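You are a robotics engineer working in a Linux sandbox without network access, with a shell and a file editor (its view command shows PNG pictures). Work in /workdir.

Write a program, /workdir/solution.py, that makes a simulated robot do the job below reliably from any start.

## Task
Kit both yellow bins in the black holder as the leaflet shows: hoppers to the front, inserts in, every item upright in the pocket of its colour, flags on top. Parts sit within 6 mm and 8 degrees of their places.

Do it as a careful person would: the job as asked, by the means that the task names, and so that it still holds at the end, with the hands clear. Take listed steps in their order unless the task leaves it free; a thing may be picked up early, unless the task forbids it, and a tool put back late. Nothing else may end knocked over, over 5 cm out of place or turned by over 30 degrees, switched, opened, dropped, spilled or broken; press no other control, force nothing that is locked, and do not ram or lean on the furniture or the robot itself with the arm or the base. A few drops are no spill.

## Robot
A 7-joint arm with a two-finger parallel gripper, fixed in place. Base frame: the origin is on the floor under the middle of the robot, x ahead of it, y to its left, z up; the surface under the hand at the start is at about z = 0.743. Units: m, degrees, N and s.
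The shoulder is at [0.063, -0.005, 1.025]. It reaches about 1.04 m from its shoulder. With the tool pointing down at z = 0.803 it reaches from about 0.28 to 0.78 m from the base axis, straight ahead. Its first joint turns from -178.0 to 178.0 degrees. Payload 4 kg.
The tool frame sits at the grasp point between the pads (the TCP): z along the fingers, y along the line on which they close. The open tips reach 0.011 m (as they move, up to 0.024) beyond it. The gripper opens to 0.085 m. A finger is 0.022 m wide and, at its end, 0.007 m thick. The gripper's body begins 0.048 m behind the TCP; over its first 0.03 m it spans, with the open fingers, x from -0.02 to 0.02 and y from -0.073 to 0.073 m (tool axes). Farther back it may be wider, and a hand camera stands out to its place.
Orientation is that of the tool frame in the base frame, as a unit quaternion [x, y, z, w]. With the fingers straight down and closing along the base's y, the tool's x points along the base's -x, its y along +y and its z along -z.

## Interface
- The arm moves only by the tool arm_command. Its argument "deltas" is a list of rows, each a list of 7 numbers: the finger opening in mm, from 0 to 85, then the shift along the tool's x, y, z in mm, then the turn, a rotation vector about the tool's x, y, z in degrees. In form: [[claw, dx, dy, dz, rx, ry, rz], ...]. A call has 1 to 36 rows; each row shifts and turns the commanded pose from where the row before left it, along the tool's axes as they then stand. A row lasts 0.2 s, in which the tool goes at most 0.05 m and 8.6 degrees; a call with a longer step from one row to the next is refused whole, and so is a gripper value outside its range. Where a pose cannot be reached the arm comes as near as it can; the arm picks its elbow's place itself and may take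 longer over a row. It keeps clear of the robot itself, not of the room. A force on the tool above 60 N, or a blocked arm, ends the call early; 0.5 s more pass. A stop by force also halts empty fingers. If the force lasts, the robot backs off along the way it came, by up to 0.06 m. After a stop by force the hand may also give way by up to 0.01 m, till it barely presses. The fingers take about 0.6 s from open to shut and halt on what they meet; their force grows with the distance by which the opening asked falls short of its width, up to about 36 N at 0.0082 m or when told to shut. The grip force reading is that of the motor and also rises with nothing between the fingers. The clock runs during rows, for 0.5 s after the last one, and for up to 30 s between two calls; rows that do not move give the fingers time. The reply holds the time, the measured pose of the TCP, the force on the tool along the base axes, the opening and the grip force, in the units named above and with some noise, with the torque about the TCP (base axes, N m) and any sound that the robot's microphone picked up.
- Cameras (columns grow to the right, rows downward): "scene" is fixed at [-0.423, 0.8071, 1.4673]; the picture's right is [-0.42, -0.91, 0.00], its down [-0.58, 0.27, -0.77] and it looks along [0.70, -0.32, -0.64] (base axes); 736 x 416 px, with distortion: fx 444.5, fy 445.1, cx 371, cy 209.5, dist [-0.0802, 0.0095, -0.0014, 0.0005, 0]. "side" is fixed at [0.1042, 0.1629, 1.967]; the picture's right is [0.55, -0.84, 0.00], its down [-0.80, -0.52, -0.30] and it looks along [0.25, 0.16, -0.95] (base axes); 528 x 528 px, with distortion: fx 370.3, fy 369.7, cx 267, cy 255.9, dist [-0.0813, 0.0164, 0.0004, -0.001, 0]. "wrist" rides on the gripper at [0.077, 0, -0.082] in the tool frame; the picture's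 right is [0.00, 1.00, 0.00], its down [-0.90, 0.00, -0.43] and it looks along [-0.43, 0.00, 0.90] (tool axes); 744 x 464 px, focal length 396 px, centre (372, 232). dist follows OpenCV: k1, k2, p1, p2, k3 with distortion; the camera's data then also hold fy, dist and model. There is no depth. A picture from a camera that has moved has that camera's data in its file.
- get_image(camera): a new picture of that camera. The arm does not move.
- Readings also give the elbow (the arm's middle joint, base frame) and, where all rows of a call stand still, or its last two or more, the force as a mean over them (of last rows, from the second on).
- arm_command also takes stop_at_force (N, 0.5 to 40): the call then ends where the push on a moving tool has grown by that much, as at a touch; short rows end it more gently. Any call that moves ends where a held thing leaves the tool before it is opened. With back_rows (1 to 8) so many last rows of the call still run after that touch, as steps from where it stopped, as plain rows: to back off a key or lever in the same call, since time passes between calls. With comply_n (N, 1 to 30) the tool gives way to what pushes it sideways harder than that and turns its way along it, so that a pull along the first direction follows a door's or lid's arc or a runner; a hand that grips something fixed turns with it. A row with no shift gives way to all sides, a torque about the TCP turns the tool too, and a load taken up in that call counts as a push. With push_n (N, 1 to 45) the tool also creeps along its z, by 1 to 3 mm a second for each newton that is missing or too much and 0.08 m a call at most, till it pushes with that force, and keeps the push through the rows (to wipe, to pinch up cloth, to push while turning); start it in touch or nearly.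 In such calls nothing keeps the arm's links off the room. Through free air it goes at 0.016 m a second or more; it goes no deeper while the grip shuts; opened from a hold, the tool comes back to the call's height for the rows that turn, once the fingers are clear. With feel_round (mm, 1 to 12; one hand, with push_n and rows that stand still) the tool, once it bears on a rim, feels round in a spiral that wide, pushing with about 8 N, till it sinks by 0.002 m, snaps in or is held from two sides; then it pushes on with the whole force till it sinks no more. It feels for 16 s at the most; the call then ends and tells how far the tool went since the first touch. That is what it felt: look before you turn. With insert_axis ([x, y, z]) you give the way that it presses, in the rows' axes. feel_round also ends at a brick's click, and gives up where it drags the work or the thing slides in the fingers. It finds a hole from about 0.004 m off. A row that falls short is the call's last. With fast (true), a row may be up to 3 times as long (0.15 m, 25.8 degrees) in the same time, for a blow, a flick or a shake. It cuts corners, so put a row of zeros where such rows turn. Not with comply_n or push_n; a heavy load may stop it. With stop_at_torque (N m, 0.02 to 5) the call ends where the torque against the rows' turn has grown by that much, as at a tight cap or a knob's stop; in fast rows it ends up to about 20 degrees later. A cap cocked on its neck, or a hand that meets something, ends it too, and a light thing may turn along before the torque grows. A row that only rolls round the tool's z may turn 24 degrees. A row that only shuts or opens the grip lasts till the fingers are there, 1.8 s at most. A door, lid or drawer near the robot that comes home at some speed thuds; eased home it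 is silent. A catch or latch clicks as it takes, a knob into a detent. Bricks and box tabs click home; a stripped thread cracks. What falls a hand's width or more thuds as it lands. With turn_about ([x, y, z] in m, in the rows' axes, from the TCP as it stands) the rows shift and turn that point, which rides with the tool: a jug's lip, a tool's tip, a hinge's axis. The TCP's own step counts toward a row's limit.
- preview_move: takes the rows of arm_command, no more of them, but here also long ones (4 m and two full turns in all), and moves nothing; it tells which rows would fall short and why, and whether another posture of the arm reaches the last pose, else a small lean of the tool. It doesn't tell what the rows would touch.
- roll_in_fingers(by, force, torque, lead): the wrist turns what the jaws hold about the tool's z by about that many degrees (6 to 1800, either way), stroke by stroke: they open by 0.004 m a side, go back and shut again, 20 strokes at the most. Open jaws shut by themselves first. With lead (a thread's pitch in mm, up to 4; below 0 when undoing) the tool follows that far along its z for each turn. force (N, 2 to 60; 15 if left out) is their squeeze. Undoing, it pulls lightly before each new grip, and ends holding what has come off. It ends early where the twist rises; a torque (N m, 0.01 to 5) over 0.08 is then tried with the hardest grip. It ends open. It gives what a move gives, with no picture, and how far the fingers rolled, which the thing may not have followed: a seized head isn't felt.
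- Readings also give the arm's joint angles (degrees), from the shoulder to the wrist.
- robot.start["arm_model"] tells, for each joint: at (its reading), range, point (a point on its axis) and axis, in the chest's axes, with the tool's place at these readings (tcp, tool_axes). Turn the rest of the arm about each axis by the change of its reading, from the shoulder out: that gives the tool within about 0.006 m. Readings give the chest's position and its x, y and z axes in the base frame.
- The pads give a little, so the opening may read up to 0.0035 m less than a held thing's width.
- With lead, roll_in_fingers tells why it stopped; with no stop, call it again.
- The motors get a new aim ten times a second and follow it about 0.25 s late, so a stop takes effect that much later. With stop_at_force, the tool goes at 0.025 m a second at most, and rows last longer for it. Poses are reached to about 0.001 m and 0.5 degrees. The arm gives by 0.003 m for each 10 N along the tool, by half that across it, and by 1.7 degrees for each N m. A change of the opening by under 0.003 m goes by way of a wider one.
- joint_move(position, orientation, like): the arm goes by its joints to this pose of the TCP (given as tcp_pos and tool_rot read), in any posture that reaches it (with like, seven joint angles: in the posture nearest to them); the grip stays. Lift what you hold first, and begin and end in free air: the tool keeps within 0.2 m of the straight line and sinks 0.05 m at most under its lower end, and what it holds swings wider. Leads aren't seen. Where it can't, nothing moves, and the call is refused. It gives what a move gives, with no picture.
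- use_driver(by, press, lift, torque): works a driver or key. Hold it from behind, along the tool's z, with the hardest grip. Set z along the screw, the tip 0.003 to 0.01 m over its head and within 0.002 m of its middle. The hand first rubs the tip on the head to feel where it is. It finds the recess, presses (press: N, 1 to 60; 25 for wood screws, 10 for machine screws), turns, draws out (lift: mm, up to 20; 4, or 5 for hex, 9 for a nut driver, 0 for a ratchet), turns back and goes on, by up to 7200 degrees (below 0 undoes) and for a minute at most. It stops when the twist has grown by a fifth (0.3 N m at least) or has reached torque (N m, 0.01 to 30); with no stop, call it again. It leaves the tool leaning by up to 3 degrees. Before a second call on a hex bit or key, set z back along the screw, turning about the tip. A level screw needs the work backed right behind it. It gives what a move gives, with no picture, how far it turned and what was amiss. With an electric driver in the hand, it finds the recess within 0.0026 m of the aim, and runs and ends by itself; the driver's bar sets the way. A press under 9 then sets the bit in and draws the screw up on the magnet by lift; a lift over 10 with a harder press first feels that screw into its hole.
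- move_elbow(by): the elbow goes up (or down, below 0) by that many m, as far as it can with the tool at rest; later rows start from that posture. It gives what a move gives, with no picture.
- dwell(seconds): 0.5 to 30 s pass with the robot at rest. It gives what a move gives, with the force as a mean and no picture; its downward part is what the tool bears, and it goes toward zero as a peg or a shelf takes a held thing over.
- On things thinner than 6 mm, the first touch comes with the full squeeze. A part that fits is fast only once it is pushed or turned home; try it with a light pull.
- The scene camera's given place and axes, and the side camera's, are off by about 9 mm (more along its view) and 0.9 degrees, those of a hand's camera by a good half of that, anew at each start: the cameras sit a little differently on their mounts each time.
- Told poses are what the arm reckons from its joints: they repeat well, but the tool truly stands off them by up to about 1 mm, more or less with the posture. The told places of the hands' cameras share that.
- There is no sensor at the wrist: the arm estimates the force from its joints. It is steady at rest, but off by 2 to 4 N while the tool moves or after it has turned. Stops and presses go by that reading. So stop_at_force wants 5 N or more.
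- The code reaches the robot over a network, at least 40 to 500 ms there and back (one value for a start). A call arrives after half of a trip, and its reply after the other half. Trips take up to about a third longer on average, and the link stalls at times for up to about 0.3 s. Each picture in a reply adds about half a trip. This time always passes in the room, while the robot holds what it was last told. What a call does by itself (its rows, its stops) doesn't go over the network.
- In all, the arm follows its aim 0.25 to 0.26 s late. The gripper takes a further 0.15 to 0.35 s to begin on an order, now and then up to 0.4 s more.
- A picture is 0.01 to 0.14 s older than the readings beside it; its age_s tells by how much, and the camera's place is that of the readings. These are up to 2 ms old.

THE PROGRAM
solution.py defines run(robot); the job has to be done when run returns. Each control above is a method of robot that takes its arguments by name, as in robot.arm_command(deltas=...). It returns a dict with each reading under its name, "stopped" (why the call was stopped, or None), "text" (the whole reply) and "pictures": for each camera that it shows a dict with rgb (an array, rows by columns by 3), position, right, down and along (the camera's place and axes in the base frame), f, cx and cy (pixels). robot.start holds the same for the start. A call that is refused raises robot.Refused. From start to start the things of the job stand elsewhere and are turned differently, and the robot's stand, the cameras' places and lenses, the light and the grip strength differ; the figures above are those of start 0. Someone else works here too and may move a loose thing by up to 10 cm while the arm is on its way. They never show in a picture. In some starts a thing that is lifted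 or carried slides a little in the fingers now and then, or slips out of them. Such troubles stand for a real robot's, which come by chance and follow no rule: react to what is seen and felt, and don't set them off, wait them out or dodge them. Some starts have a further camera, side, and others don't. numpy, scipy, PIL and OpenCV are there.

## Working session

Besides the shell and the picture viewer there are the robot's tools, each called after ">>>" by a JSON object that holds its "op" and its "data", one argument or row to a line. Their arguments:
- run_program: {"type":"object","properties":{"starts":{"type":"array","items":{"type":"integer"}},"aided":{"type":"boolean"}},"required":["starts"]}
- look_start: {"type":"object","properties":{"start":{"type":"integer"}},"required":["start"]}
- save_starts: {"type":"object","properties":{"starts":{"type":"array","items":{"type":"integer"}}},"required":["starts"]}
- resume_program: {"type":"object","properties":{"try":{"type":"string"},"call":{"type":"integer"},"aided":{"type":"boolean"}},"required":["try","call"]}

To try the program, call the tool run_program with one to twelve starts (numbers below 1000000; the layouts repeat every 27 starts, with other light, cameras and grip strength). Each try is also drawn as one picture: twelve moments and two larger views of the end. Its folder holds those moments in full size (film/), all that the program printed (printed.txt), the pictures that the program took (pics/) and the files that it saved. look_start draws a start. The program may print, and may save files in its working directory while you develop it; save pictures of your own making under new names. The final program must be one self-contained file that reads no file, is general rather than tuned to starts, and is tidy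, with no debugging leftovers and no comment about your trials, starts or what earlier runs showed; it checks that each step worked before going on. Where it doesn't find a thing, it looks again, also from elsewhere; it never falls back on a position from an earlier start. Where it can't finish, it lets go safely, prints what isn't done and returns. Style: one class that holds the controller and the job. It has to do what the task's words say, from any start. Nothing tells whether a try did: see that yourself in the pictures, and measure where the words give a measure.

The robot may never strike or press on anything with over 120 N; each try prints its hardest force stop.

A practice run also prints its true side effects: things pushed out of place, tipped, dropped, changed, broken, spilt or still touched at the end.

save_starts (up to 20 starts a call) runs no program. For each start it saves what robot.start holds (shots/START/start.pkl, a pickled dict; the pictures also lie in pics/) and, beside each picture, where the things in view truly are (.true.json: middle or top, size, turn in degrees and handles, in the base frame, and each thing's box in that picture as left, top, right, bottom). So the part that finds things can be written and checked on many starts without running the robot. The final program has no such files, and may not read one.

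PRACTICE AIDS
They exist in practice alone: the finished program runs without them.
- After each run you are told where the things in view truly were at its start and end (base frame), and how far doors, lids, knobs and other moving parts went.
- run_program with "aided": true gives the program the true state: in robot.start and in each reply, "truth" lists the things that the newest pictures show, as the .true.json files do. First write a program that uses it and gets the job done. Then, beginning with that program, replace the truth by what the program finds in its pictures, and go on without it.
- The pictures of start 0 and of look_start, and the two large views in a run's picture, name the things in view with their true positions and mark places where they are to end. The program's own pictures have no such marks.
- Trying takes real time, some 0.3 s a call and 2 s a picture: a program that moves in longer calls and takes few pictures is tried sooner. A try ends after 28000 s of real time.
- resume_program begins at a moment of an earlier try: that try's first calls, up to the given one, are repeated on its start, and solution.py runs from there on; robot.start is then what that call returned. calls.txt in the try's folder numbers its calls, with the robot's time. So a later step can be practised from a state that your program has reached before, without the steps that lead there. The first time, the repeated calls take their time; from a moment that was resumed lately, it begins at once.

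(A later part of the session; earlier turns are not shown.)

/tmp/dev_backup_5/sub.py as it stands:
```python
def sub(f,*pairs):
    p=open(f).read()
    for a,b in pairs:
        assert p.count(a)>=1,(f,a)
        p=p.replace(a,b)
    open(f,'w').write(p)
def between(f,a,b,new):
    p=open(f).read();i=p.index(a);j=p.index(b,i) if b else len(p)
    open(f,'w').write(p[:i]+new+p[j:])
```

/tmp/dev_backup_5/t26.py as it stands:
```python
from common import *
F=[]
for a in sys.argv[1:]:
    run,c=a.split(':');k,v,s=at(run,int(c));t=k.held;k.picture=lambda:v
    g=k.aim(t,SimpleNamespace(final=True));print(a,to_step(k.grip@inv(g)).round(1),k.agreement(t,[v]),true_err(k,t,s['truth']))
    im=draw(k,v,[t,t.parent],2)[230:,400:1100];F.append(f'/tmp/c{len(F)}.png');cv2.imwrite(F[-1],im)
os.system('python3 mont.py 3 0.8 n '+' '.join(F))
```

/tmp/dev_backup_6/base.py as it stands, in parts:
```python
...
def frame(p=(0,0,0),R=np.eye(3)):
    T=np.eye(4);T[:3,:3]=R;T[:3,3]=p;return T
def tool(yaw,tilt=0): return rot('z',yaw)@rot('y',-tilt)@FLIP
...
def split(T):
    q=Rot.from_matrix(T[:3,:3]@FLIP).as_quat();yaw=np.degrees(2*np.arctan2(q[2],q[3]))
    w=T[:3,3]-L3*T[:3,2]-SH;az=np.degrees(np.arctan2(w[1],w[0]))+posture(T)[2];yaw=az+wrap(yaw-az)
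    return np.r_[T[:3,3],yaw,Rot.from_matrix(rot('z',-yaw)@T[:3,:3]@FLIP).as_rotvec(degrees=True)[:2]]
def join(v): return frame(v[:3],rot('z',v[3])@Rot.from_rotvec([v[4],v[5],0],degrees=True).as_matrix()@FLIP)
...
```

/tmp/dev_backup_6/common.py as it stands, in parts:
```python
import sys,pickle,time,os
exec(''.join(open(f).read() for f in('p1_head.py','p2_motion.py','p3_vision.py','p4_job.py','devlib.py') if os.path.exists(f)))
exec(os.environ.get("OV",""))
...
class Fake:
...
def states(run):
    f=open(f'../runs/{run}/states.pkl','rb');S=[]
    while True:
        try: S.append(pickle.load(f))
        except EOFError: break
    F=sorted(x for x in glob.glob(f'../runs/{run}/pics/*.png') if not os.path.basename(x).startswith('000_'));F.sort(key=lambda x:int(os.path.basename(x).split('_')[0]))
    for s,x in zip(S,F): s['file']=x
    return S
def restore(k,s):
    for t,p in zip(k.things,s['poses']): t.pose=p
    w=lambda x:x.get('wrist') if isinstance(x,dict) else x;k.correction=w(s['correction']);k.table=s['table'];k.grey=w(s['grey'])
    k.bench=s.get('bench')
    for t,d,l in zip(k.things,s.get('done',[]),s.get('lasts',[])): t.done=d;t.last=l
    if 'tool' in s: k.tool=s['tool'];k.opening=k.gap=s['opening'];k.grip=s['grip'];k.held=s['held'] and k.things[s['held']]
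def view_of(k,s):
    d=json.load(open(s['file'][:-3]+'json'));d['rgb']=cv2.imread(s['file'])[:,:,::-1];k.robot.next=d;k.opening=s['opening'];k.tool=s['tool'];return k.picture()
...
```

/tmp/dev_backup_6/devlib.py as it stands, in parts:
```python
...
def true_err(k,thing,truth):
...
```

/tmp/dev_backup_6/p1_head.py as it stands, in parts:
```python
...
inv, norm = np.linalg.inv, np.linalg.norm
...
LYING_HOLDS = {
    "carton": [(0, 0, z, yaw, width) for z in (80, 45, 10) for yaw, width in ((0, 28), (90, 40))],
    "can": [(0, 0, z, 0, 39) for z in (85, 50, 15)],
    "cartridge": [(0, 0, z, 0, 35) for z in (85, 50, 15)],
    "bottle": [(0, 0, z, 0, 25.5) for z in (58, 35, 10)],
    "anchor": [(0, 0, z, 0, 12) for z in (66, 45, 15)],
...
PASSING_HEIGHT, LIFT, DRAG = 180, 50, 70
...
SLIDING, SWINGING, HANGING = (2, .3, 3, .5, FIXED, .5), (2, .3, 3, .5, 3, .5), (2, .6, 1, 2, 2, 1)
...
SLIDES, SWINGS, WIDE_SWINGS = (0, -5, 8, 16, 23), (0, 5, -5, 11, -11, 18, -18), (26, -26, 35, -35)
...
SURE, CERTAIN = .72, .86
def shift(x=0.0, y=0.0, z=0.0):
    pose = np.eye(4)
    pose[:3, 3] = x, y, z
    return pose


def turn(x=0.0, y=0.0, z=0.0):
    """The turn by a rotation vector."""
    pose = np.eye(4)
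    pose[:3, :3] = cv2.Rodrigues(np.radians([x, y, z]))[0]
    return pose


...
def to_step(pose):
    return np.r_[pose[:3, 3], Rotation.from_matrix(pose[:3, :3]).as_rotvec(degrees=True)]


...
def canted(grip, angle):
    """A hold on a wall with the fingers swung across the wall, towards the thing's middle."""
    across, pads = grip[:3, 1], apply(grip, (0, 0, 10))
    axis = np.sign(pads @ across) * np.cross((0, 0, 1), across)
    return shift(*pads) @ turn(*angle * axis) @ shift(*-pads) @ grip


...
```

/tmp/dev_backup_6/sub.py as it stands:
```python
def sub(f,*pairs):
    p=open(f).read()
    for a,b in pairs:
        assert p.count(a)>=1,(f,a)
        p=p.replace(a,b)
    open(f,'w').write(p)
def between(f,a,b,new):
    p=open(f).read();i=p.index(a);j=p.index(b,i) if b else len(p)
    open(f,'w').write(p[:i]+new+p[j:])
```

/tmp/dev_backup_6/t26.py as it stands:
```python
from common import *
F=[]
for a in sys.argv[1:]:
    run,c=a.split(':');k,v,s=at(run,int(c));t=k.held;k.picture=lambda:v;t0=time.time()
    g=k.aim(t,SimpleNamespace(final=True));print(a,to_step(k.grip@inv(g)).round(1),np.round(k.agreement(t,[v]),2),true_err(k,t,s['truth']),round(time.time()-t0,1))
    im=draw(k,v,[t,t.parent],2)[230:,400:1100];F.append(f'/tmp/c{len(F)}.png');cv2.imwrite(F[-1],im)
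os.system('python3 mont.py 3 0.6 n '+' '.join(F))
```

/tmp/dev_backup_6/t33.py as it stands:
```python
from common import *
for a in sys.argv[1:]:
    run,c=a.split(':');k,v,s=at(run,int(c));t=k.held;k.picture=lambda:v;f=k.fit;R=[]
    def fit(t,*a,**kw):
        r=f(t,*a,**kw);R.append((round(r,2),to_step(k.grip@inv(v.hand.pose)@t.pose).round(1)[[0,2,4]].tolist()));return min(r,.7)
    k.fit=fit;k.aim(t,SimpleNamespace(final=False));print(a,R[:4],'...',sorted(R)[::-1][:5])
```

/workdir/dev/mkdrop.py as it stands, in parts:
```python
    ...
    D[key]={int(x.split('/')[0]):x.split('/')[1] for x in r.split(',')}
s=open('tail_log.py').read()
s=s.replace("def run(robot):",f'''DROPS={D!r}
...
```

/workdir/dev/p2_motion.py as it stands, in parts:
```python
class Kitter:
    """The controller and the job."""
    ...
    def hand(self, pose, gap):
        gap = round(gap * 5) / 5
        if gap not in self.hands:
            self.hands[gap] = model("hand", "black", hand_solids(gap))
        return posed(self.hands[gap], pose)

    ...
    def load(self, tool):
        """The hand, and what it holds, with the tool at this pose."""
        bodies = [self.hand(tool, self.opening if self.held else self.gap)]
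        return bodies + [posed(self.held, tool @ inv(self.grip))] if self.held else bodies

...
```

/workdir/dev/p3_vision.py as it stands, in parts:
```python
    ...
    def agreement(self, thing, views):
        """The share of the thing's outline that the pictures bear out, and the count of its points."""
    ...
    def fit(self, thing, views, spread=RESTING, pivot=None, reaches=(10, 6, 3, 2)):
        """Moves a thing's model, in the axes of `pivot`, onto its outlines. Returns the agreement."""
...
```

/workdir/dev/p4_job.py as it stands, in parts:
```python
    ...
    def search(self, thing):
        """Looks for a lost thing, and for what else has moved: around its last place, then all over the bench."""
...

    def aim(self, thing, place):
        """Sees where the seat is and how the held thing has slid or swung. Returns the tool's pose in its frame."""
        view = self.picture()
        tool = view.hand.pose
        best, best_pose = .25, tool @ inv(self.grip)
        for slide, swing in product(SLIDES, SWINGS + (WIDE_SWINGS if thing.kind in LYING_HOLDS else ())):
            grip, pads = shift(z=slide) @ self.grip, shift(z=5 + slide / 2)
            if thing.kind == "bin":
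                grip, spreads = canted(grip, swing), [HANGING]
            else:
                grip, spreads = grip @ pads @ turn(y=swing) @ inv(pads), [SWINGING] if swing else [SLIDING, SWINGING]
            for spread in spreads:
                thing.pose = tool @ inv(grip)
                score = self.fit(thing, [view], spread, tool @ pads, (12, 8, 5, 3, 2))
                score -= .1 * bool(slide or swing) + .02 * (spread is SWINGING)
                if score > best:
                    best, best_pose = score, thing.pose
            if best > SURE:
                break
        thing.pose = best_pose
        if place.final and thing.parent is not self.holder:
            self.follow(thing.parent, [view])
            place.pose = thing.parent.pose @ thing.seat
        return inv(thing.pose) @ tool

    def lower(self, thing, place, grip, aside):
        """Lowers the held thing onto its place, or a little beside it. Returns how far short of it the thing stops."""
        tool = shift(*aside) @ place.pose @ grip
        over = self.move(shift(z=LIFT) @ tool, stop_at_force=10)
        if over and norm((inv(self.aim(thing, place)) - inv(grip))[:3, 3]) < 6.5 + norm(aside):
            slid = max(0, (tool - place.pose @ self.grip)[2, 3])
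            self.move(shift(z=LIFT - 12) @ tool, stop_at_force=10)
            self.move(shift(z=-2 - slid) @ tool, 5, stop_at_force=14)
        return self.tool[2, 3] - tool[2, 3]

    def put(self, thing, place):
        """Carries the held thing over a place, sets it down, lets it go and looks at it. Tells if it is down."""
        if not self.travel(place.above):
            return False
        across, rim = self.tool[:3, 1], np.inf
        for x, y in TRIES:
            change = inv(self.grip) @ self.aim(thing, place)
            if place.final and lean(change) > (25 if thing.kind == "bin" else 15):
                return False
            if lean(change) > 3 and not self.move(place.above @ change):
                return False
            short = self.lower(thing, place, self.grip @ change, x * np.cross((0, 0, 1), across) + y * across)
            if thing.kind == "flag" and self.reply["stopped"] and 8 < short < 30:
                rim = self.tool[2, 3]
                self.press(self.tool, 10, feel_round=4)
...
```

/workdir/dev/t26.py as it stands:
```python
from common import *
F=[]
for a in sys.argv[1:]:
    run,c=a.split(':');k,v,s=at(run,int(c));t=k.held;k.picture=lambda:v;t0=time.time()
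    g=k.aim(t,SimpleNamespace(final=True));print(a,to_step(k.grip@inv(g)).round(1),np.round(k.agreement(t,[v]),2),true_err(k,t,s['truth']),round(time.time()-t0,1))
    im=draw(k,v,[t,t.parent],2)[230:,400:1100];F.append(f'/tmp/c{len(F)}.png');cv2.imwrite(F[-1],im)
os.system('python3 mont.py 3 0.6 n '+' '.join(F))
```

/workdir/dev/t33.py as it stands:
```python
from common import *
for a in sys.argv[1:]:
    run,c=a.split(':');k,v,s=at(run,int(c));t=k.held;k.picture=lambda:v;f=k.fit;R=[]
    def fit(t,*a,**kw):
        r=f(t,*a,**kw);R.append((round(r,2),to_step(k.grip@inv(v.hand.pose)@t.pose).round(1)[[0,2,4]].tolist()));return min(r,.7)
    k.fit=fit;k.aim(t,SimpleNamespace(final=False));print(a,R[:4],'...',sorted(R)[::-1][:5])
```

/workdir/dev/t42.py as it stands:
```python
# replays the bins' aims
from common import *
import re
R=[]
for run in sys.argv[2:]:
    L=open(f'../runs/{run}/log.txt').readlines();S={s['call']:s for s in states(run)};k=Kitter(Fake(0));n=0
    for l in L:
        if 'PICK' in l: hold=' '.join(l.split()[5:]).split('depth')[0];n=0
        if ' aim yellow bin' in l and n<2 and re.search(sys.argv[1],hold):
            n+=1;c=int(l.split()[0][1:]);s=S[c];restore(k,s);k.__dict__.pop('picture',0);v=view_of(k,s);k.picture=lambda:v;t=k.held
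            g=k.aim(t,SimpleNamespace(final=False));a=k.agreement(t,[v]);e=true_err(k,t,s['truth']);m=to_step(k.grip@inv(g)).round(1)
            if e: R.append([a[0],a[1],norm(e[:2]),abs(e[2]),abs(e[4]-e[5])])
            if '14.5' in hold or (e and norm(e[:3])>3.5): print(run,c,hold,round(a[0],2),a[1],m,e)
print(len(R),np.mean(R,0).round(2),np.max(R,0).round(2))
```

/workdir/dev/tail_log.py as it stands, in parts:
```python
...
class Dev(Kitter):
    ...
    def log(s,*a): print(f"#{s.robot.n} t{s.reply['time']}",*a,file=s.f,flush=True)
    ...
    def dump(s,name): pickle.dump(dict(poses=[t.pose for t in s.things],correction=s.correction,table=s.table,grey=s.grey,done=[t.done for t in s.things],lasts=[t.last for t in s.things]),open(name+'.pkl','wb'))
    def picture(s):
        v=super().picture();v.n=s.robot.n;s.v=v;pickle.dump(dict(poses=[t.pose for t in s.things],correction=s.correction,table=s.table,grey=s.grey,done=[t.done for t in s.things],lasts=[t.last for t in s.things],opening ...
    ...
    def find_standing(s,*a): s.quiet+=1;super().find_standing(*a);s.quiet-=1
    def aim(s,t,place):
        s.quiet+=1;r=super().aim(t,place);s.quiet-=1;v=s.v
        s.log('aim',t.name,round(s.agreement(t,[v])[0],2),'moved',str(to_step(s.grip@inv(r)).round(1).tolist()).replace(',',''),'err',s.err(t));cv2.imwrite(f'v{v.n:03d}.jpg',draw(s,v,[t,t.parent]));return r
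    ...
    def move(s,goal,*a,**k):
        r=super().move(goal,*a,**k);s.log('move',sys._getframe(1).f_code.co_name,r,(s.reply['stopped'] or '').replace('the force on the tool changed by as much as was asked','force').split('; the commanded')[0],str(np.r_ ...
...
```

```bash
cd /workdir/dev && ls ../runs | tr '\n' ' ' | cut -c1-3000; echo; cat > t43.py <<'E'
# all pure-slide hypotheses of every aim (not bins), saved for choosing a rule
from common import *
out=sys.argv[1];R=[]
for run in sys.argv[2:]:
    L=open(f'../runs/{run}/log.txt').readlines();S={s['call']:s for s in states(run)};k=Kitter(Fake(0))
    for l in L:
        if 'PICK' in l: hold=' '.join(l.split()[5:]).split('cant')[0]
        if ' aim ' in l and 'bin' not in l:
            c=int(l.split()[0][1:]);s=S[c];restore(k,s);v=view_of(k,s);t=k.held;tool=v.hand.pose;H=[]
            for slide in SLIDES:
                grip,pads=shift(z=slide)@k.grip,shift(z=5+slide/2)
                for spread in (SLIDING,SWINGING):
                    t.pose=tool@inv(grip);sc=k.fit(t,[v],spread,tool@pads,(12,8,5,3,2))
                    H.append((slide,spread is SWINGING,sc,k.agreement(t,[v])[1],to_step(k.grip@inv(tool)@t.pose),true_err(k,t,s['truth'])))
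            R.append((run,c,t.name,hold,H))
    pickle.dump(R,open(out,'wb'))
E
(OMP_NUM_THREADS=1 timeout 560 python3 t43.py /tmp/h1.pkl $(ls ../runs | grep -E '^033') &) ; OMP_NUM_THREADS=1 timeout 560 python3 t43.py /tmp/h2.pkl $(ls ../runs | grep -E '^02[78]'); ls -la /tmp/h?.pkl
```

```text
002_start1 004_start0 005_start9 006_start10 006_start11 006_start18 006_start2 006_start6 006_start8 007_start9 008_start9 009_start9 010_start9 011_start9 012_start0 012_start11 012_start9 013_start0 013_start1 013_start11 013_start2 013_start3 013_start4 014_start4 015_start13 015_start21 015_start3 015_start4 015_start6 015_start8 016_start0 016_start1 016_start10 016_start5 016_start7 016_start9 017_start1 017_start10 017_start12 017_start5 017_start9 018_start12 019_start10 019_start12 019_start15 019_start17 019_start5 019_start9 020_start14 020_start16 020_start19 020_start20 020_start29 020_start38 021_start29 022_start29 023_start19 023_start22 023_start23 023_start24 023_start25 023_start26 023_start42 023_start44 024_start19 024_start22 024_start23 024_start24 024_start42 024_start44 025_start23 026_start54 026_start55 026_start56 026_start57 026_start58 026_start59 026_start60 026_start61 027_start59 027_start62 027_start63 027_start64 027_start65 027_start66 027_start67 027_start68 028_start68 028_start69 028_start70 028_start71 028_start72 028_start73 028_start74 028_start75 029_start75 030_start76 030_start77 030_start78 030_start79 030_start80 030_start81 030_start82 030_start83 031_start76 032_start84 032_start85 032_start86 032_start87 032_start88 032_start89 032_start90 032_start91 033_start92 033_start93 033_start94 033_start95 033_start96 033_start97 033_start98 033_start99 

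-rw-r--r-- 1 agent agent 328420 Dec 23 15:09 /tmp/h1.pkl
-rw-r--r-- 1 agent agent 840786 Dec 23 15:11 /tmp/h2.pkl
```

```bash
cd /workdir/dev && pgrep -af t43.py; ls -la /tmp/h?.pkl; cat > t44.py <<'E'
import pickle,numpy as np
np.set_printoptions(suppress=True,linewidth=200)
for f in ('/tmp/h1.pkl','/tmp/h2.pkl'):
    R=pickle.load(open(f,'rb'));print(f,len(R),sorted({r[0] for r in R}))
    for run,c,name,hold,H in R:
        a=max(H[:2],key=lambda h:h[2]-.02*h[1]);b=max(H,key=lambda h:h[2]-.02*h[1])
        if abs(a[4][2]-b[4][2])>3.5 and b[2]>a[2]+.02:
            print(run[1:3]+run[9:],c,name,hold.split()[1] if hold.split()[0]=='tilt' else hold[:8],'| own %.2f z%.0f'%(a[2],a[4][2]),a[5] and a[5][2],'| best %.2f z%.0f'%(b[2],b[4][2]),b[5] and b[5][2],'n',a[3],b[3])
E
python3 t44.py
```

```text
-rw-r--r-- 1 agent agent 328420 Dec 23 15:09 /tmp/h1.pkl
-rw-r--r-- 1 agent agent 840786 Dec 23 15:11 /tmp/h2.pkl
/tmp/h1.pkl 296 ['033_start92', '033_start93', '033_start94', '033_start95', '033_start96', '033_start97', '033_start98', '033_start99']
3393 209 green carton 0 | own 0.91 z3 None | best 0.93 z-6 None n 102 99
3394 395 pink carton 0 | own 0.77 z-1 None | best 0.94 z-6 None n 100 97
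3394 397 pink carton 0 | own 0.83 z0 None | best 0.88 z-6 None n 76 72
3398 212 green carton -10 | own 0.76 z-1 None | best 0.93 z-9 None n 109 106
3398 214 green carton -10 | own 0.86 z-2 None | best 0.90 z-9 None n 71 68
3398 219 green carton -10 | own 0.79 z-1 None | best 0.94 z-11 None n 107 103
3398 221 green carton -10 | own 0.83 z-2 None | best 0.92 z-11 None n 71 66
3398 226 green carton -10 | own 0.68 z-1 None | best 0.95 z-11 None n 107 105
3398 228 green carton -10 | own 0.83 z-1 None | best 0.92 z-11 None n 73 66
3398 233 green carton -10 | own 0.70 z-1 None | best 0.92 z-11 None n 106 105
3398 235 green carton -10 | own 0.86 z1 None | best 0.94 z-11 None n 88 78
3398 238 green carton -10 | own 0.73 z-1 None | best 0.95 z-11 None n 107 103
3398 240 green carton -10 | own 0.85 z-1 None | best 0.93 z-11 None n 74 66
3398 245 green carton -10 | own 0.71 z-1 None | best 0.95 z-11 None n 107 105
3398 247 green carton -10 | own 0.85 z2 None | best 0.92 z-11 None n 80 71
3398 250 green carton -10 | own 0.69 z-1 None | best 0.92 z-11 None n 107 106
3398 252 green carton -10 | own 0.84 z2 None | best 0.91 z-11 None n 70 62
3398 257 green carton -10 | own 0.71 z-0 None | best 0.95 z-11 None n 108 104
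3398 259 green carton -10 | own 0.86 z0 None | best 0.91 z-11 None n 94 84
3398 265 green carton -10 | own 0.71 z0 None | best 0.95 z-14 None n 107 104
3398 267 green carton -10 | own 0.68 z-0 None | best 0.95 z-14 None n 109 103
3398 325 black carton 0 | own 0.75 z-1 None | best 0.94 z-5 None n 82 83
3399 191 green carton 0 | own 0.89 z-0 None | best 0.91 z-4 None n 100 100
3399 193 green carton 0 | own 0.73 z-0 None | best 0.82 z4 None n 76 57
3399 296 orange can 0 | own 0.77 z-0 None | best 0.91 z-24 None n 82 112
3399 298 orange can 0 | own 0.76 z0 None | best 0.89 z-24 None n 65 91
3399 303 orange can 0 | own 0.78 z-1 None | best 0.95 z-15 None n 97 106
3399 305 orange can 0 | own 0.71 z-0 None | best 0.90 z-16 None n 74 87
3399 308 orange can 0 | own 0.79 z0 None | best 0.93 z-15 None n 80 106
3399 310 orange can 0 | own 0.68 z0 None | best 0.91 z-16 None n 61 77
3399 313 orange can 0 | own 0.80 z-0 None | best 0.93 z-15 None n 82 106
3399 315 orange can 0 | own 0.70 z-0 None | best 0.91 z-16 None n 74 91
3399 318 orange can 0 | own 0.81 z-0 None | best 0.93 z-15 None n 83 106
3399 320 orange can 0 | own 0.71 z-0 None | best 0.91 z-16 None n 71 85
3399 323 orange can 0 | own 0.78 z-0 None | best 0.93 z-15 None n 82 106
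3399 325 orange can 0 | own 0.78 z1 None | best 0.90 z-16 None n 63 84
/tmp/h2.pkl 524 ['027_start59', '027_start62', '027_start63', '027_start64', '027_start65', '027_start66', '027_start67', '028_start68', '028_start69', '028_start70', '028_start71', '028_start72', '028_start73', '028_start74', '028_start75']
2763 374 green flag 0 | own 0.80 z0 None | best 0.83 z-7 None n 46 48
2763 376 green flag 0 | own 0.81 z0 None | best 0.83 z-6 None n 47 48
2766 258 black carton 0 | own 0.84 z0 0.5 | best 0.87 z5 5.5 n 33 33
2766 298 steel anchor 0 | own 0.92 z0 0.2 | best 0.94 z-6 -5.9 n 84 83
2868 296 steel anchor 0 | own 0.89 z0 2.7 | best 0.94 z-4 -1.6 n 86 85
2868 357 brown carton 0 | own 0.74 z-1 3.0 | best 0.87 z-5 -1.2 n 101 100
2870 275 black carton 0 | own 0.76 z-2 4.5 | best 0.88 z-7 -0.2 n 70 70
2870 414 pink carton 0 | own 0.78 z-0 5.2 | best 0.86 z-6 -0.2 n 76 72
2870 432 red flag 0 | own 0.82 z-0 0.0 | best 0.84 z-6 -5.8 n 44 44
2870 434 red flag 0 | own 0.80 z-0 0.3 | best 0.84 z-6 -5.5 n 45 44
2872 362 pink carton 0 | own 0.75 z-1 8.6 | best 0.93 z-9 0.2 n 74 68
2875 285 green carton 10 | own 0.61 z-1 7.8 | best 0.89 z-8 0.4 n 92 90
```

```bash
cd /workdir/dev && rm -rf /tmp/dev_backup_7 && mkdir /tmp/dev_backup_7 && cp p?_*.py tail_log.py /tmp/dev_backup_7/ && cat > e60.py <<'E'
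from sub import sub
sub('p4_job.py',
('''    def aim(self, thing, place):
        """Sees where the seat is and how the held thing has slid or swung. Returns the tool's pose in its frame."""
        view = self.picture()
        tool = view.hand.pose
        best, best_pose = .25, tool @ inv(self.grip)
        for slide, swing in product(SLIDES, SWINGS + (WIDE_SWINGS if thing.kind in LYING_HOLDS else ())):
            grip, pads = shift(z=slide) @ self.grip, shift(z=5 + slide / 2)
            if thing.kind == "bin":
                grip, spreads = canted(grip, swing), [HANGING]
            else:
                grip, spreads = grip @ pads @ turn(y=swing) @ inv(pads), [SWINGING] if swing else [SLIDING, SWINGING]
            for spread in spreads:
                thing.pose = tool @ inv(grip)
                score = self.fit(thing, [view], spread, tool @ pads, (12, 8, 5, 3, 2))
                score -= .1 * bool(slide or swing) + .02 * (spread is SWINGING)
                if score > best:
                    best, best_pose = score, thing.pose
            if best > SURE:
                break
''','''    def aim(self, thing, place, expected):
        """Sees where the seat is and how the held thing has slid or swung. Returns the tool's pose in its frame."""
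        view = self.picture()
        tool = view.hand.pose
        best, best_pose = .25, tool @ inv(expected)
        for swing, slide in product(SWINGS + (WIDE_SWINGS if thing.kind in LYING_HOLDS else ()), SLIDES):
            if best > SURE and not slide:
                break
            grip, pads = shift(z=slide) @ expected, shift(z=5 + slide / 2)
            if thing.kind == "bin":
                grip, spreads = canted(grip, swing), [HANGING]
            else:
                grip, spreads = grip @ pads @ turn(y=swing) @ inv(pads), [SWINGING] if swing else [SLIDING, SWINGING]
            doubt = .1 * bool(swing) + (.045 if thing.kind in ("carton", "can") else .1) * bool(slide)
            for spread in spreads:
                thing.pose = tool @ inv(grip)
                score = self.fit(thing, [view], spread, tool @ pads, (12, 8, 5, 3, 2))
                score -= min(doubt, .13) + .02 * (spread is SWINGING)
                if score > best:
                    best, best_pose = score, thing.pose
'''),
('inv(self.aim(thing, place)) - inv(grip)','inv(self.aim(thing, place, grip)) - inv(grip)'),
('inv(self.grip) @ self.aim(thing, place)','inv(self.grip) @ self.aim(thing, place, self.grip)'))
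sub('tail_log.py',('def aim(s,t,place):\n        s.quiet+=1;r=super().aim(t,place)','def aim(s,t,place,g):\n        s.quiet+=1;r=super().aim(t,place,g)'))
E
python3 e60.py && cat > t45.py <<'E'
# replays all aims and compares with the logged result
from common import *
import re
R=[]
for run in sys.argv[2:]:
    L=open(f'../runs/{run}/log.txt').readlines();S={s['call']:s for s in states(run)};k=Kitter(Fake(0));prev=''
    for l in L:
        if ' aim ' in l:
            c=int(l.split()[0][1:]);s=S[c];restore(k,s);k.__dict__.pop('picture',0);v=view_of(k,s);k.picture=lambda:v;t=k.held
            second='move lower True' in prev;t0=time.time()
            h=k.aim(t,SimpleNamespace(final=False),g if second else k.grip);jump=norm((inv(h)-inv(g))[:3,3]) if second else 0;g=h
            old=[float(x) for x in re.search(r'moved \[(.*?)\]',l).group(1).split()];oe=re.search(r'err \[(.*?)\]',l)
            R.append((run,c,t.name,second,jump,k.agreement(t,[v])[0],to_step(k.grip@inv(g)),true_err(k,t,s['truth']),old,oe and [float(x) for x in oe.group(1).split()],time.time()-t0))
        prev=l
    pickle.dump(R,open(sys.argv[1],'wb'))
E
(OMP_NUM_THREADS=1 timeout 540 python3 t45.py /tmp/a1.pkl $(ls ../runs | grep -E '^033|^026|^032') >/tmp/a1.txt 2>&1 &) ; OMP_NUM_THREADS=1 timeout 540 python3 t45.py /tmp/a2.pkl $(ls ../runs | grep -E '^02[78]|^030'); sleep 20; cat /tmp/a1.txt; pgrep -af t45
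```

```text
(no output)
```

```bash
cd /workdir/dev && cat > t46.py <<'E'
import pickle,numpy as np
np.set_printoptions(suppress=True,linewidth=200)
R=pickle.load(open('/tmp/a1.pkl','rb'))+pickle.load(open('/tmp/a2.pkl','rb'))
print(len(R),len({r[0] for r in R}),'time',np.mean([r[-1] for r in R]).round(2),np.max([r[-1] for r in R]).round(1))
f=lambda x:x is not None and ' '.join('%.0f'%v for v in x)
for run,c,name,second,jump,sc,m,e,old,oe,_ in R:
    if np.abs(m-old).max()>4 or jump>6.5 or (e and np.linalg.norm(e[:3])>4.5):
        if run in('033_start98','033_start99') and jump<6.5 and c%10>3: continue
        print(run[1:3]+run[9:],c,name,'2nd j%.0f'%jump if second else '','%.2f'%sc,'new',f(m),'| old',f(old),*(('| err',f(e[:3]),'| was',f(oe and oe[:3])) if e else ()))
E
python3 t46.py
```

```text
921 24 time 1.07 7.4
2656 371 pink carton 2nd j6 0.91 new 0 0 -11 0 -0 0 | old 1 0 -1 0 0 -0 | err -2 -1 -1 | was -1 -2 8
2658 72 yellow bin  0.59 new 3 -0 -1 -0 -1 -0 | old 2 -0 -1 -0 -1 -0 | err 3 1 6 | was 3 1 6
2658 74 yellow bin 2nd j0 0.71 new 2 -0 -1 -0 -1 -0 | old 2 0 -1 -0 -1 -0 | err 3 0 6 | was 3 1 6
2659 59 yellow bin 2nd j0 0.69 new -1 0 -0 0 0 -0 | old 2 -49 81 -35 -0 0 | err -0 -0 1 | was -7 -9 77
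2659 134 yellow bin  0.59 new -3 5 -5 2 2 -0 | old -1 2 1 1 1 -0 | err -4 -2 -5 | was -4 -4 2
2659 136 yellow bin 2nd j0 0.64 new -3 5 -5 2 2 -0 | old -0 3 1 1 0 -0 | err -4 -2 -6 | was -4 -4 1
2659 163 yellow bin  0.55 new 0 5 0 2 -0 -0 | old 0 5 0 2 -0 -0 | err -5 -4 -0 | was -5 -4 -0
2659 165 yellow bin 2nd j1 0.52 new 1 5 -0 2 -0 -0 | old 1 5 -0 2 -0 -0 | err -4 -4 0 | was -4 -4 -0
2659 260 yellow bin  0.55 new 0 4 0 2 -0 -0 | old 0 4 0 2 -0 -0 | err -4 -4 -0 | was -4 -4 -0
2659 262 yellow bin 2nd j1 0.47 new 1 5 -0 2 -0 -0 | old 1 4 -0 2 -0 -0 | err -4 -4 -0 | was -4 -4 -0
2659 267 yellow bin  0.56 new 1 5 -0 2 -0 -0 | old 1 5 -0 2 -0 -0 | err -4 -4 0 | was -4 -4 0
2659 269 yellow bin 2nd j0 0.51 new 1 6 -0 2 -0 -0 | old 1 6 -0 2 -0 -0 | err -4 -5 -0 | was -4 -5 -0
2659 274 yellow bin  0.52 new 0 1 0 1 0 -0 | old -6 1 -12 0 3 -0 | err -6 -6 1 | was -9 -5 -11
2659 277 yellow bin 2nd j5 0.62 new 1 6 0 3 -0 -0 | old -3 4 -6 2 2 -0 | err -4 -4 -0 | was -6 -5 -6
2660 243 black carton  0.78 new 1 0 5 -0 0 0 | old 21 0 0 0 -11 -0 | err 1 -1 5 | was 8 -8 -1
2660 255 black carton  0.90 new 1 0 -1 -0 0 0 | old 1 0 -2 -0 0 0 | err 3 -3 -2 | was 3 -3 -2
2661 253 green carton  0.94 new -0 -0 -7 -0 -0 -0 | old -1 -0 -3 -0 0 -0 | err -0 -2 -1 | was -1 -1 4
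2661 255 green carton 2nd j0 0.93 new -1 -0 -6 -0 0 -0 | old -1 -0 1 -0 0 0 | err 0 -1 -0 | was 0 -2 7
2661 488 red flag  0.81 new -7 -0 3 0 10 0 | old -0 0 0 0 0 0 | err -2 1 3 | was -1 -1 1
2661 490 red flag 2nd j1 0.81 new -6 0 3 0 10 -0 | old -1 -0 -0 -0 0 -0 | err -2 1 3 | was -0 -0 0
2762 269 black carton 2nd j6 0.79 new 5 0 -1 0 -3 -0 | old -1 0 -1 0 0 -0 | err 2 -2 -1 | was 0 0 -0
2764 76 yellow bin 2nd j0 0.76 new -0 0 0 -0 -0 0 | old 1 -3 -5 -1 -0 0 | err -0 0 -1 | was -2 -1 -6
2765 34 yellow bin  0.76 new 2 2 4 1 -1 -1 | old 2 2 4 1 -1 -1 | err 2 2 4 | was 2 2 4
2765 36 yellow bin 2nd j0 0.68 new 2 2 4 0 -1 -1 | old 1 0 0 0 0 -0 | err 2 2 4 | was 1 1 1
2869 36 yellow bin 2nd j3 0.66 new 2 0 -1 -0 -1 -0 | old 2 0 -1 -0 -1 -0 | err 2 -0 5 | was 2 -0 5
2870 273 black carton  0.94 new -0 0 -2 0 0 -0 | old -0 0 -2 0 0 -0 | err 1 0 5 | was 1 0 5
2870 414 pink carton 2nd j5 0.87 new 0 -0 -6 -0 -0 0 | old 0 -0 -0 -0 -0 0 | err 0 1 -0 | was 1 1 5
2872 362 pink carton 2nd j9 0.93 new 1 -0 -9 -0 -1 -0 | old -0 -0 -0 -0 -0 -0 | err -0 -0 0 | was -0 -0 9
```

```bash
cd /workdir/dev && sed -i 's/SimpleNamespace(final=\(True\|False\)))/SimpleNamespace(final=\1),k.grip)/' t26.py t33.py t42.py && python3 t33.py 026_start61:488 026_start61:490 026_start60:243 026_start59:134 028_start72:360 && python3 t26.py 026_start61:488 026_start61:490 026_start60:243 033_start98:212 033_start99:296 033_start99:303
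```

```text
026_start61:488 [(np.float64(0.69), [-0.5, 0.2, 0.0]), (np.float64(0.69), [-1.0, 0.4, 0.7]), (np.float64(0.79), [-2.1, 2.7, 0.0]), (np.float64(0.77), [-2.8, 2.8, 1.3])] ... [(np.float64(0.82), [-7.8, 5.2, 10.8]), (np.float64(0.81), [-6.6, 3.0, 9.9]), (np.float64(0.81), [-11.5, 8.3, 17.1]), (np.float64(0.8), [-4.9, 3.5, 5.6]), (np.float64(0.79), [-2.1, 2.7, 0.0])]
026_start61:490 [(np.float64(0.75), [-0.7, -0.1, 0.0]), (np.float64(0.75), [-1.0, 0.0, 0.6]), (np.float64(0.68), [-0.3, 4.1, 0.0]), (np.float64(0.68), [-0.4, 4.0, 0.2])] ... [(np.float64(0.81), [-5.8, 2.2, 9.7]), (np.float64(0.81), [-11.1, 7.5, 17.6]), (np.float64(0.76), [3.1, -8.1, -4.1]), (np.float64(0.76), [1.3, -7.1, -0.5]), (np.float64(0.76), [-3.0, 0.6, 4.5])]
026_start60:243 [(np.float64(0.68), [-0.2, -0.5, 0.0]), (np.float64(0.68), [-0.4, -0.5, 0.1]), (np.float64(0.78), [1.0, 4.8, 0.0]), (np.float64(0.77), [0.5, 4.8, 0.2])] ... [(np.float64(0.88), [21.2, 0.3, -10.6]), (np.float64(0.83), [30.7, 3.5, -15.6]), (np.float64(0.8), [-61.6, 23.1, 34.9]), (np.float64(0.79), [-60.0, 18.4, 34.5]), (np.float64(0.78), [1.0, 4.8, 0.0])]
026_start59:134 [(np.float64(0.48), [-0.9, 0.9, 0.6]), (np.float64(0.52), [1.1, 4.7, -0.4]), (np.float64(0.59), [-3.4, -5.4, 1.8]), (np.float64(0.35), [-2.4, -14.3, 1.4])] ... [(np.float64(0.59), [-3.4, -5.4, 1.8]), (np.float64(0.53), [-7.4, -11.4, 3.7]), (np.float64(0.52), [1.1, 4.7, -0.4]), (np.float64(0.48), [-0.9, 0.9, 0.6]), (np.float64(0.35), [10.0, -27.3, -4.1])]
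028_start72:360 [(np.float64(0.78), [-0.7, -0.8, -0.0]), (np.float64(0.89), [1.2, -0.5, -1.0]), (np.float64(0.78), [-0.8, 4.3, -0.0]), (np.float64(0.77), [-0.3, 3.5, -0.2])] ... [(np.float64(0.95), [0.7, -3.6, -0.6]), (np.float64(0.89), [2.9, 3.9, -2.2]), (np.float64(0.89), [1.2, -0.5, -1.0]), (np.float64(0.87), [-1.8, -4.4, 0.4]), (np.float64(0.79), [0.1, -5.1, -0.6])]
026_start61:488 [-6.6 -0.   3.   0.   9.9  0. ] [ 0.81 48.  ] [-2.4, 0.8, 3.4, 0.4, 9.4, 0.0] 3.7
026_start61:490 [-0.7  0.  -0.1 -0.   0.  -0. ] [ 0.75 43.  ] [-0.4, -0.5, 0.1, -0.2, 0.0, 0.0] 0.9
026_start60:243 [ 1.   0.   4.8 -0.   0.   0. ] [ 0.78 64.  ] [1.2, -1.3, 4.9, 0.4, 0.2, 0.0] 0.8
033_start98:212 [ 0.2  0.  -8.6  0.  -0.  -0. ] [  0.93 106.  ] None 0.8
033_start99:296 [  1.2   0.5 -23.6   0.2  -0.    0. ] [  0.91 112.  ] None 1.2
033_start99:303 [  4.5   0.  -15.4   0.   -2.1   0. ] [  0.95 106.  ] None 1.8
```

View /workdir/dev/m.png

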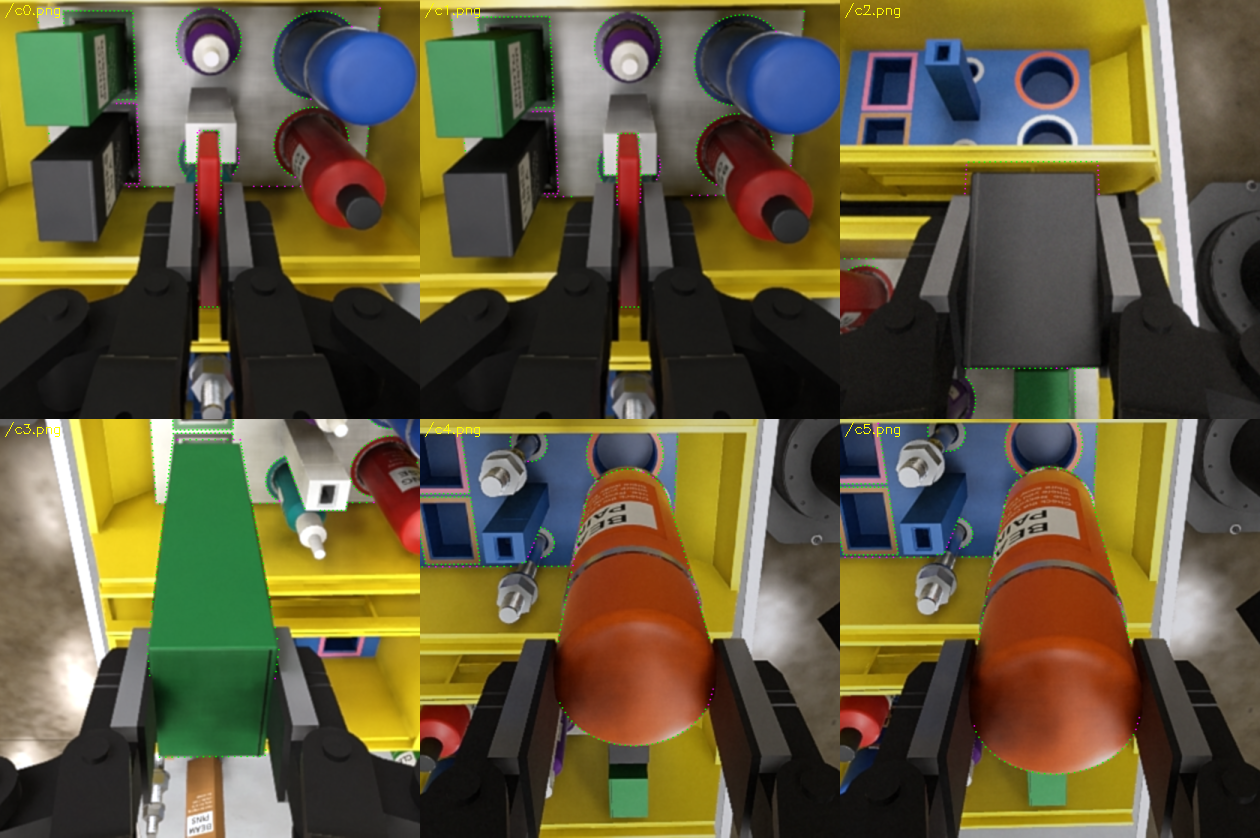

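```bash
cd /workdir/dev && cat > e61.py <<'E'
from sub import sub
sub('p4_job.py',
('''            doubt = .1 * bool(swing) + (.045 if thing.kind in ("carton", "can") else .1) * bool(slide)
''','''            doubt = .12 if swing else (.045 if thing.kind in ("carton", "can") else .1) * bool(slide)
'''),
('''                score = self.fit(thing, [view], spread, tool @ pads, (12, 8, 5, 3, 2))
                score -= min(doubt, .13) + .02 * (spread is SWINGING)
''','''                score = self.fit(thing, [view], spread, tool @ pads, (12, 8, 5, 3, 2))
                score -= doubt + .02 * (spread is SWINGING)
'''),
('''        over = self.move(shift(z=LIFT) @ tool, stop_at_force=10)
        if over and norm((inv(self.aim(thing, place, grip)) - inv(grip))[:3, 3]) < 6.5 + norm(aside):
            slid = max(0, (tool - place.pose @ self.grip)[2, 3])
            self.move(shift(z=LIFT - 12) @ tool, stop_at_force=10)
            self.move(shift(z=-2 - slid) @ tool, 5, stop_at_force=14)
        return self.tool[2, 3] - tool[2, 3]
''','''        if self.move(shift(z=LIFT) @ tool, stop_at_force=10):
            *swung, slid = (grip @ inv(self.aim(thing, place, grip)))[:3, 3]
            if norm(swung) < 6.5 + norm(aside):
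                tool = shift(z=np.clip(-slid, 0, 12)) @ tool
                bottom = shift(z=-2 - max(0, (tool - place.pose @ self.grip)[2, 3])) @ tool
                self.move(shift(z=LIFT - 14) @ tool, stop_at_force=10)
                self.move(bottom, 5, stop_at_force=14)
        return self.tool[2, 3] - tool[2, 3]
'''))
E
python3 e61.py; python3 t35.py 2>&1 | tail -40; cat t35.py
```

```text
# flag insertions: errors at the low aim
from common import *
import re
for run in sys.argv[1:]:
    L=[l for l in open(f'../runs/{run}/log.txt')];S={s['call']:s for s in states(run)}
    k=Kitter(Fake(0));seen=set()
    for i,l in enumerate(L):
        if re.search('aim (red|green) flag',l) and 'move lower' in L[i-1]:
            c=int(l.split()[0][1:]);s=S[c];restore(k,s);t=k.held
            if t.name in seen: continue
            seen.add(t.name)
            res=[x for x in L[i+1:i+4] if 'move lower' in x][-1];z=re.search(r'\[(.*?)\]',res).group(1).split()[:3]
            print(run,c,t.name,'end',z,'insert err',true_err(k,t.parent,s['truth']),'flag err',true_err(k,t,s['truth']),'yaw',round(wrap(bearing(s['tool'][:2,0])-bearing(t.parent.pose[:2,0]))),'tilt',round(180-lean(s['tool'])))
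```

```bash
cd /workdir/dev && cat > t47.py <<'E'
# flag set-downs: sequence of shortfalls
import sys,re
n=0
for run in sys.argv[1:]:
    cur=None
    try: L=open(f'../runs/{run}/log.txt').readlines()
    except OSError: continue
    for l in L+['PICK']:
        if 'PICK' in l:
            if cur is not None:
                n+=1
                if len(cur)>1: print(run,name,' '.join(cur)[:330])
            cur=[] if 'flag' in l and 'final True' in l else None;name=' '.join(l.split()[3:7])
        elif cur is not None and re.search('move (lower False|press)',l):
            v=re.findall(r'\[(.*?)\]',l);cur.append(('P' if 'press' in l else '')+'('+' '.join(v[0].split()[:3])+' F'+v[1].replace(',','')+')')
print(n)
E
python3 t47.py $(ls ../runs | grep -E '^02[3-9]|^03')
```

```text
024_start24 green flag tilt 30 (-0.3 0.5 25.5 F1.6 -2.3 1.5) (-0.1 0.5 25.9 F-0.7 -0.2 1.3) (0.1 0.1 26.5 F-0.7 0.6 1.9) (1.1 -0.5 11.2 F-2.4 -2.7 1.9) (0.1 0.1 26.5 F0.0 0.8 2.3) (0.3 0.2 25.7 F-2.3 0.5 0.0) (1.5 1.3 25.6 F-0.6 -0.9 1.8) (1.1 2.1 12.2 F-1.3 -1.7 1.6)
028_start74 red flag tilt 0 (0.5 0.3 17.6 F0.2 -0.3 0.8) (0.9 -0.8 18.4 F0.0 0.0 1.7) (0.0 -0.0 19.5 F-0.4 -0.9 1.7) (0.4 0.6 18.5 F-0.7 0.0 0.9)
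030_start76 green flag tilt 10 (-0.1 0.2 19.8 F-0.1 -1.0 1.6) (1.2 -0.5 18.6 F0.1 -1.3 0.4) (-0.3 1.3 17.8 F0.2 1.7 0.8) (0.4 0.1 19.8 F-0.8 0.0 0.0) (0.1 0.3 19.7 F-2.0 -1.3 1.3) (-0.1 -0.1 19.6 F-0.4 -0.5 0.6) (0.9 0.1 19.6 F-1.1 0.9 0.6) (0.8 -0.1 19.4 F0.8 -1.8 -0.4)
030_start83 red flag tilt 0 (0.3 0.4 18.2 F0.0 -1.3 1.1) (0.4 0.1 17.8 F0.1 -2.8 -1.4) (-0.1 0.4 19.3 F-0.7 -0.7 -0.2) (0.5 0.2 19.3 F-0.2 0.7 0.8)
032_start87 green flag tilt 20 (-0.1 0.2 16.9 F-2.2 0.7 1.3) P(-0.7 -0.1 -14.2 F0.2 -0.2 -1.7)
032_start89 red flag tilt 0 (0.1 0.2 23.0 F-0.2 -0.4 1.3) P(-4.1 2.8 -15.2 F0.2 -0.3 1.0)
032_start91 red flag tilt 0 (0.5 0.1 20.1 F0.6 1.1 2.1) P(-1.4 -3.4 -16.0 F-0.6 -0.3 2.9)
033_start93 red flag tilt 0 (0.5 -0.2 17.6 F-0.6 -0.9 -0.1) P(-0.1 -0.7 -14.8 F0.8 0.0 -1.0)
033_start94 red flag tilt 0 (0.7 0.5 16.9 F-0.7 0.1 -1.0) P(-0.4 -0.2 -14.9 F0.1 -1.0 0.0)
033_start94 green flag tilt 0 (-0.1 -0.0 16.8 F0.5 0.6 -0.2) P(-6.9 -5.6 -14.8 F4.9 -2.5 7.8)
033_start96 red flag tilt 0 (-0.0 0.7 17.0 F0.4 -1.2 0.8) P(0.2 -0.5 -14.3 F3.5 2.7 6.4)
111
```

```bash
cd /workdir/dev && grep -n "PICK green flag" ../runs/033_start94/log.txt; awk '/PICK green flag/{f=1} f' ../runs/033_start94/log.txt | grep -vE ' fit (follow|shows) | find ' | cut -c1-170 | head -50; cat ../runs/033_start94/printed.txt | tail -8; grep -n -i "feel" ../runs/033_start94/calls.txt ../runs/032_start89/calls.txt ../runs/032_start91/calls.txt | cut -c1-400
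```

```text
426:#424 t876.9 PICK green flag tilt 0 at [0. 0.] w 6 depth 0 cant 0 z 50 lean 0 final True merit 8 4 real 851
#424 t876.9 PICK green flag tilt 0 at [0. 0.] w 6 depth 0 cant 0 z 50 lean 0 final True merit 8 4 real 851
#425 t879.0 fingers 24.0 24.1 0.0 
#427 t887.8 fit confirm green flag 0.91 moved [-0.0 0.0 -0.0 -0.0 -0.0 0.9] err 
#428 t889.7 move pick True  [0.2 -0.6 0.6 0.0 0.1 -0.0] F [-0.7, -1.4, -5.8] 24.1
#429 t889.7 fit confirm green flag 0.93 moved [-0.1 0.2 0.0 -0.0 -0.0 0.0] err 
#430 t892.8 move pick True  [0.4 1.0 0.2 -0.1 0.0 0.0] F [0.3, -0.6, 0.4] 24.1
#431 t892.8 fit confirm green flag 0.95 moved [-0.1 0.1 0.0 -0.0 0.0 -0.0] err 
#432 t894.8 fingers 0 6.1 28.7 
#433 t896.5 move pick True  [-0.1 0.0 0.2 0.0 -0.0 0.0] F [0.4, 0.4, -1.9] 6.1
#434 t898.3 move pick True  [-0.8 -0.1 -0.1 -0.1 -0.1 0.0] F [0.0, 0.2, -0.4] 6.1
#436 t906.2 aim green flag 0.84 moved [0.3 0.0 -0.1 0.0 -0.0 0.0] err 
#437 t908.0 move lower True  [-0.4 -0.4 0.3 -0.2 0.3 -0.1] F [-0.1, -0.2, -0.1] 6.1
#438 t908.0 aim green flag 0.84 moved [0.1 -0.0 -0.2 -0.0 -0.0 0.0] err 
#439 t909.9 move lower True  [0.4 0.6 0.0 0.1 -0.3 -0.1] F [-0.7, -0.5, 0.8] 6.1
#440 t912.2 move lower False stopped in row 9: force [-0.1 -0.0 16.8 0.1 -0.3 -0.1] F [0.5, 0.6, -0.2] 6.1
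#441 t926.0 move press False  [-6.9 -5.6 -14.8 0.3 1.0 0.1] F [4.9, -2.5, 7.8] 6.1
#442 t928.0 fingers 13.0 13.0 0.0 
#443 t929.5 move let_go False  [-2.1 2.2 -5.5 -0.7 -0.7 -0.0] F [0.9, 0.2, -1.6] 13.0
#444 t930.5 move put True  [-0.7 -0.6 -0.3 -0.1 0.0 0.0] F [1.2, 0.7, -0.4] 13.0
#445 t930.5 LOSE put green flag 
#446 t932.7 fingers 85.0 85.3 0.1 
#454 t950.4 fit locate green flag 0.15 moved [0.4 -2.3 0.0 0.0 0.0 0.3] err 
#454 t950.4 fingers 85.0 85.3 0.1 
#474 t1023.6 fit locate green flag 0.02 moved [0.8 -2.6 0.0 -0.0 0.0 -0.0] err 
#474 t1023.6 fingers 85.0 85.3 0.2 
#484 t1068.2 fit locate green flag 0.16 moved [-4.4 2.7 -0.0 -0.0 -0.0 -0.8] err 
#484 t1068.2 fingers 85.0 85.3 0.0 
#494 t1113.6 fit locate green flag 0.06 moved [0.0 1.6 -0.0 -0.0 0.0 0.0] err 
#494 t1113.6 SAY green flag: not to be seen
#494 t1113.6 fingers 85.0 85.3 0.1 
#502 t1157.6 fingers 85.0 85.3 0.1 
#522 t1209.1 SAY green flag: no way to take it
#522 t1209.1 fingers 85.0 85.3 0.0 
#530 t1261.5 SAY green flag: no way to take it
#530 t1261.5 fingers 85.0 85.3 0.0 
#538 t1291.0 SAY Not done: green flag
#538 t1291.0 END real 1244
white cartridge: slipped out of the fingers
pink carton: slipped out of the fingers
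green flag: not to be seen
green flag: no way to take it
green flag: no way to take it
Not done: green flag
```

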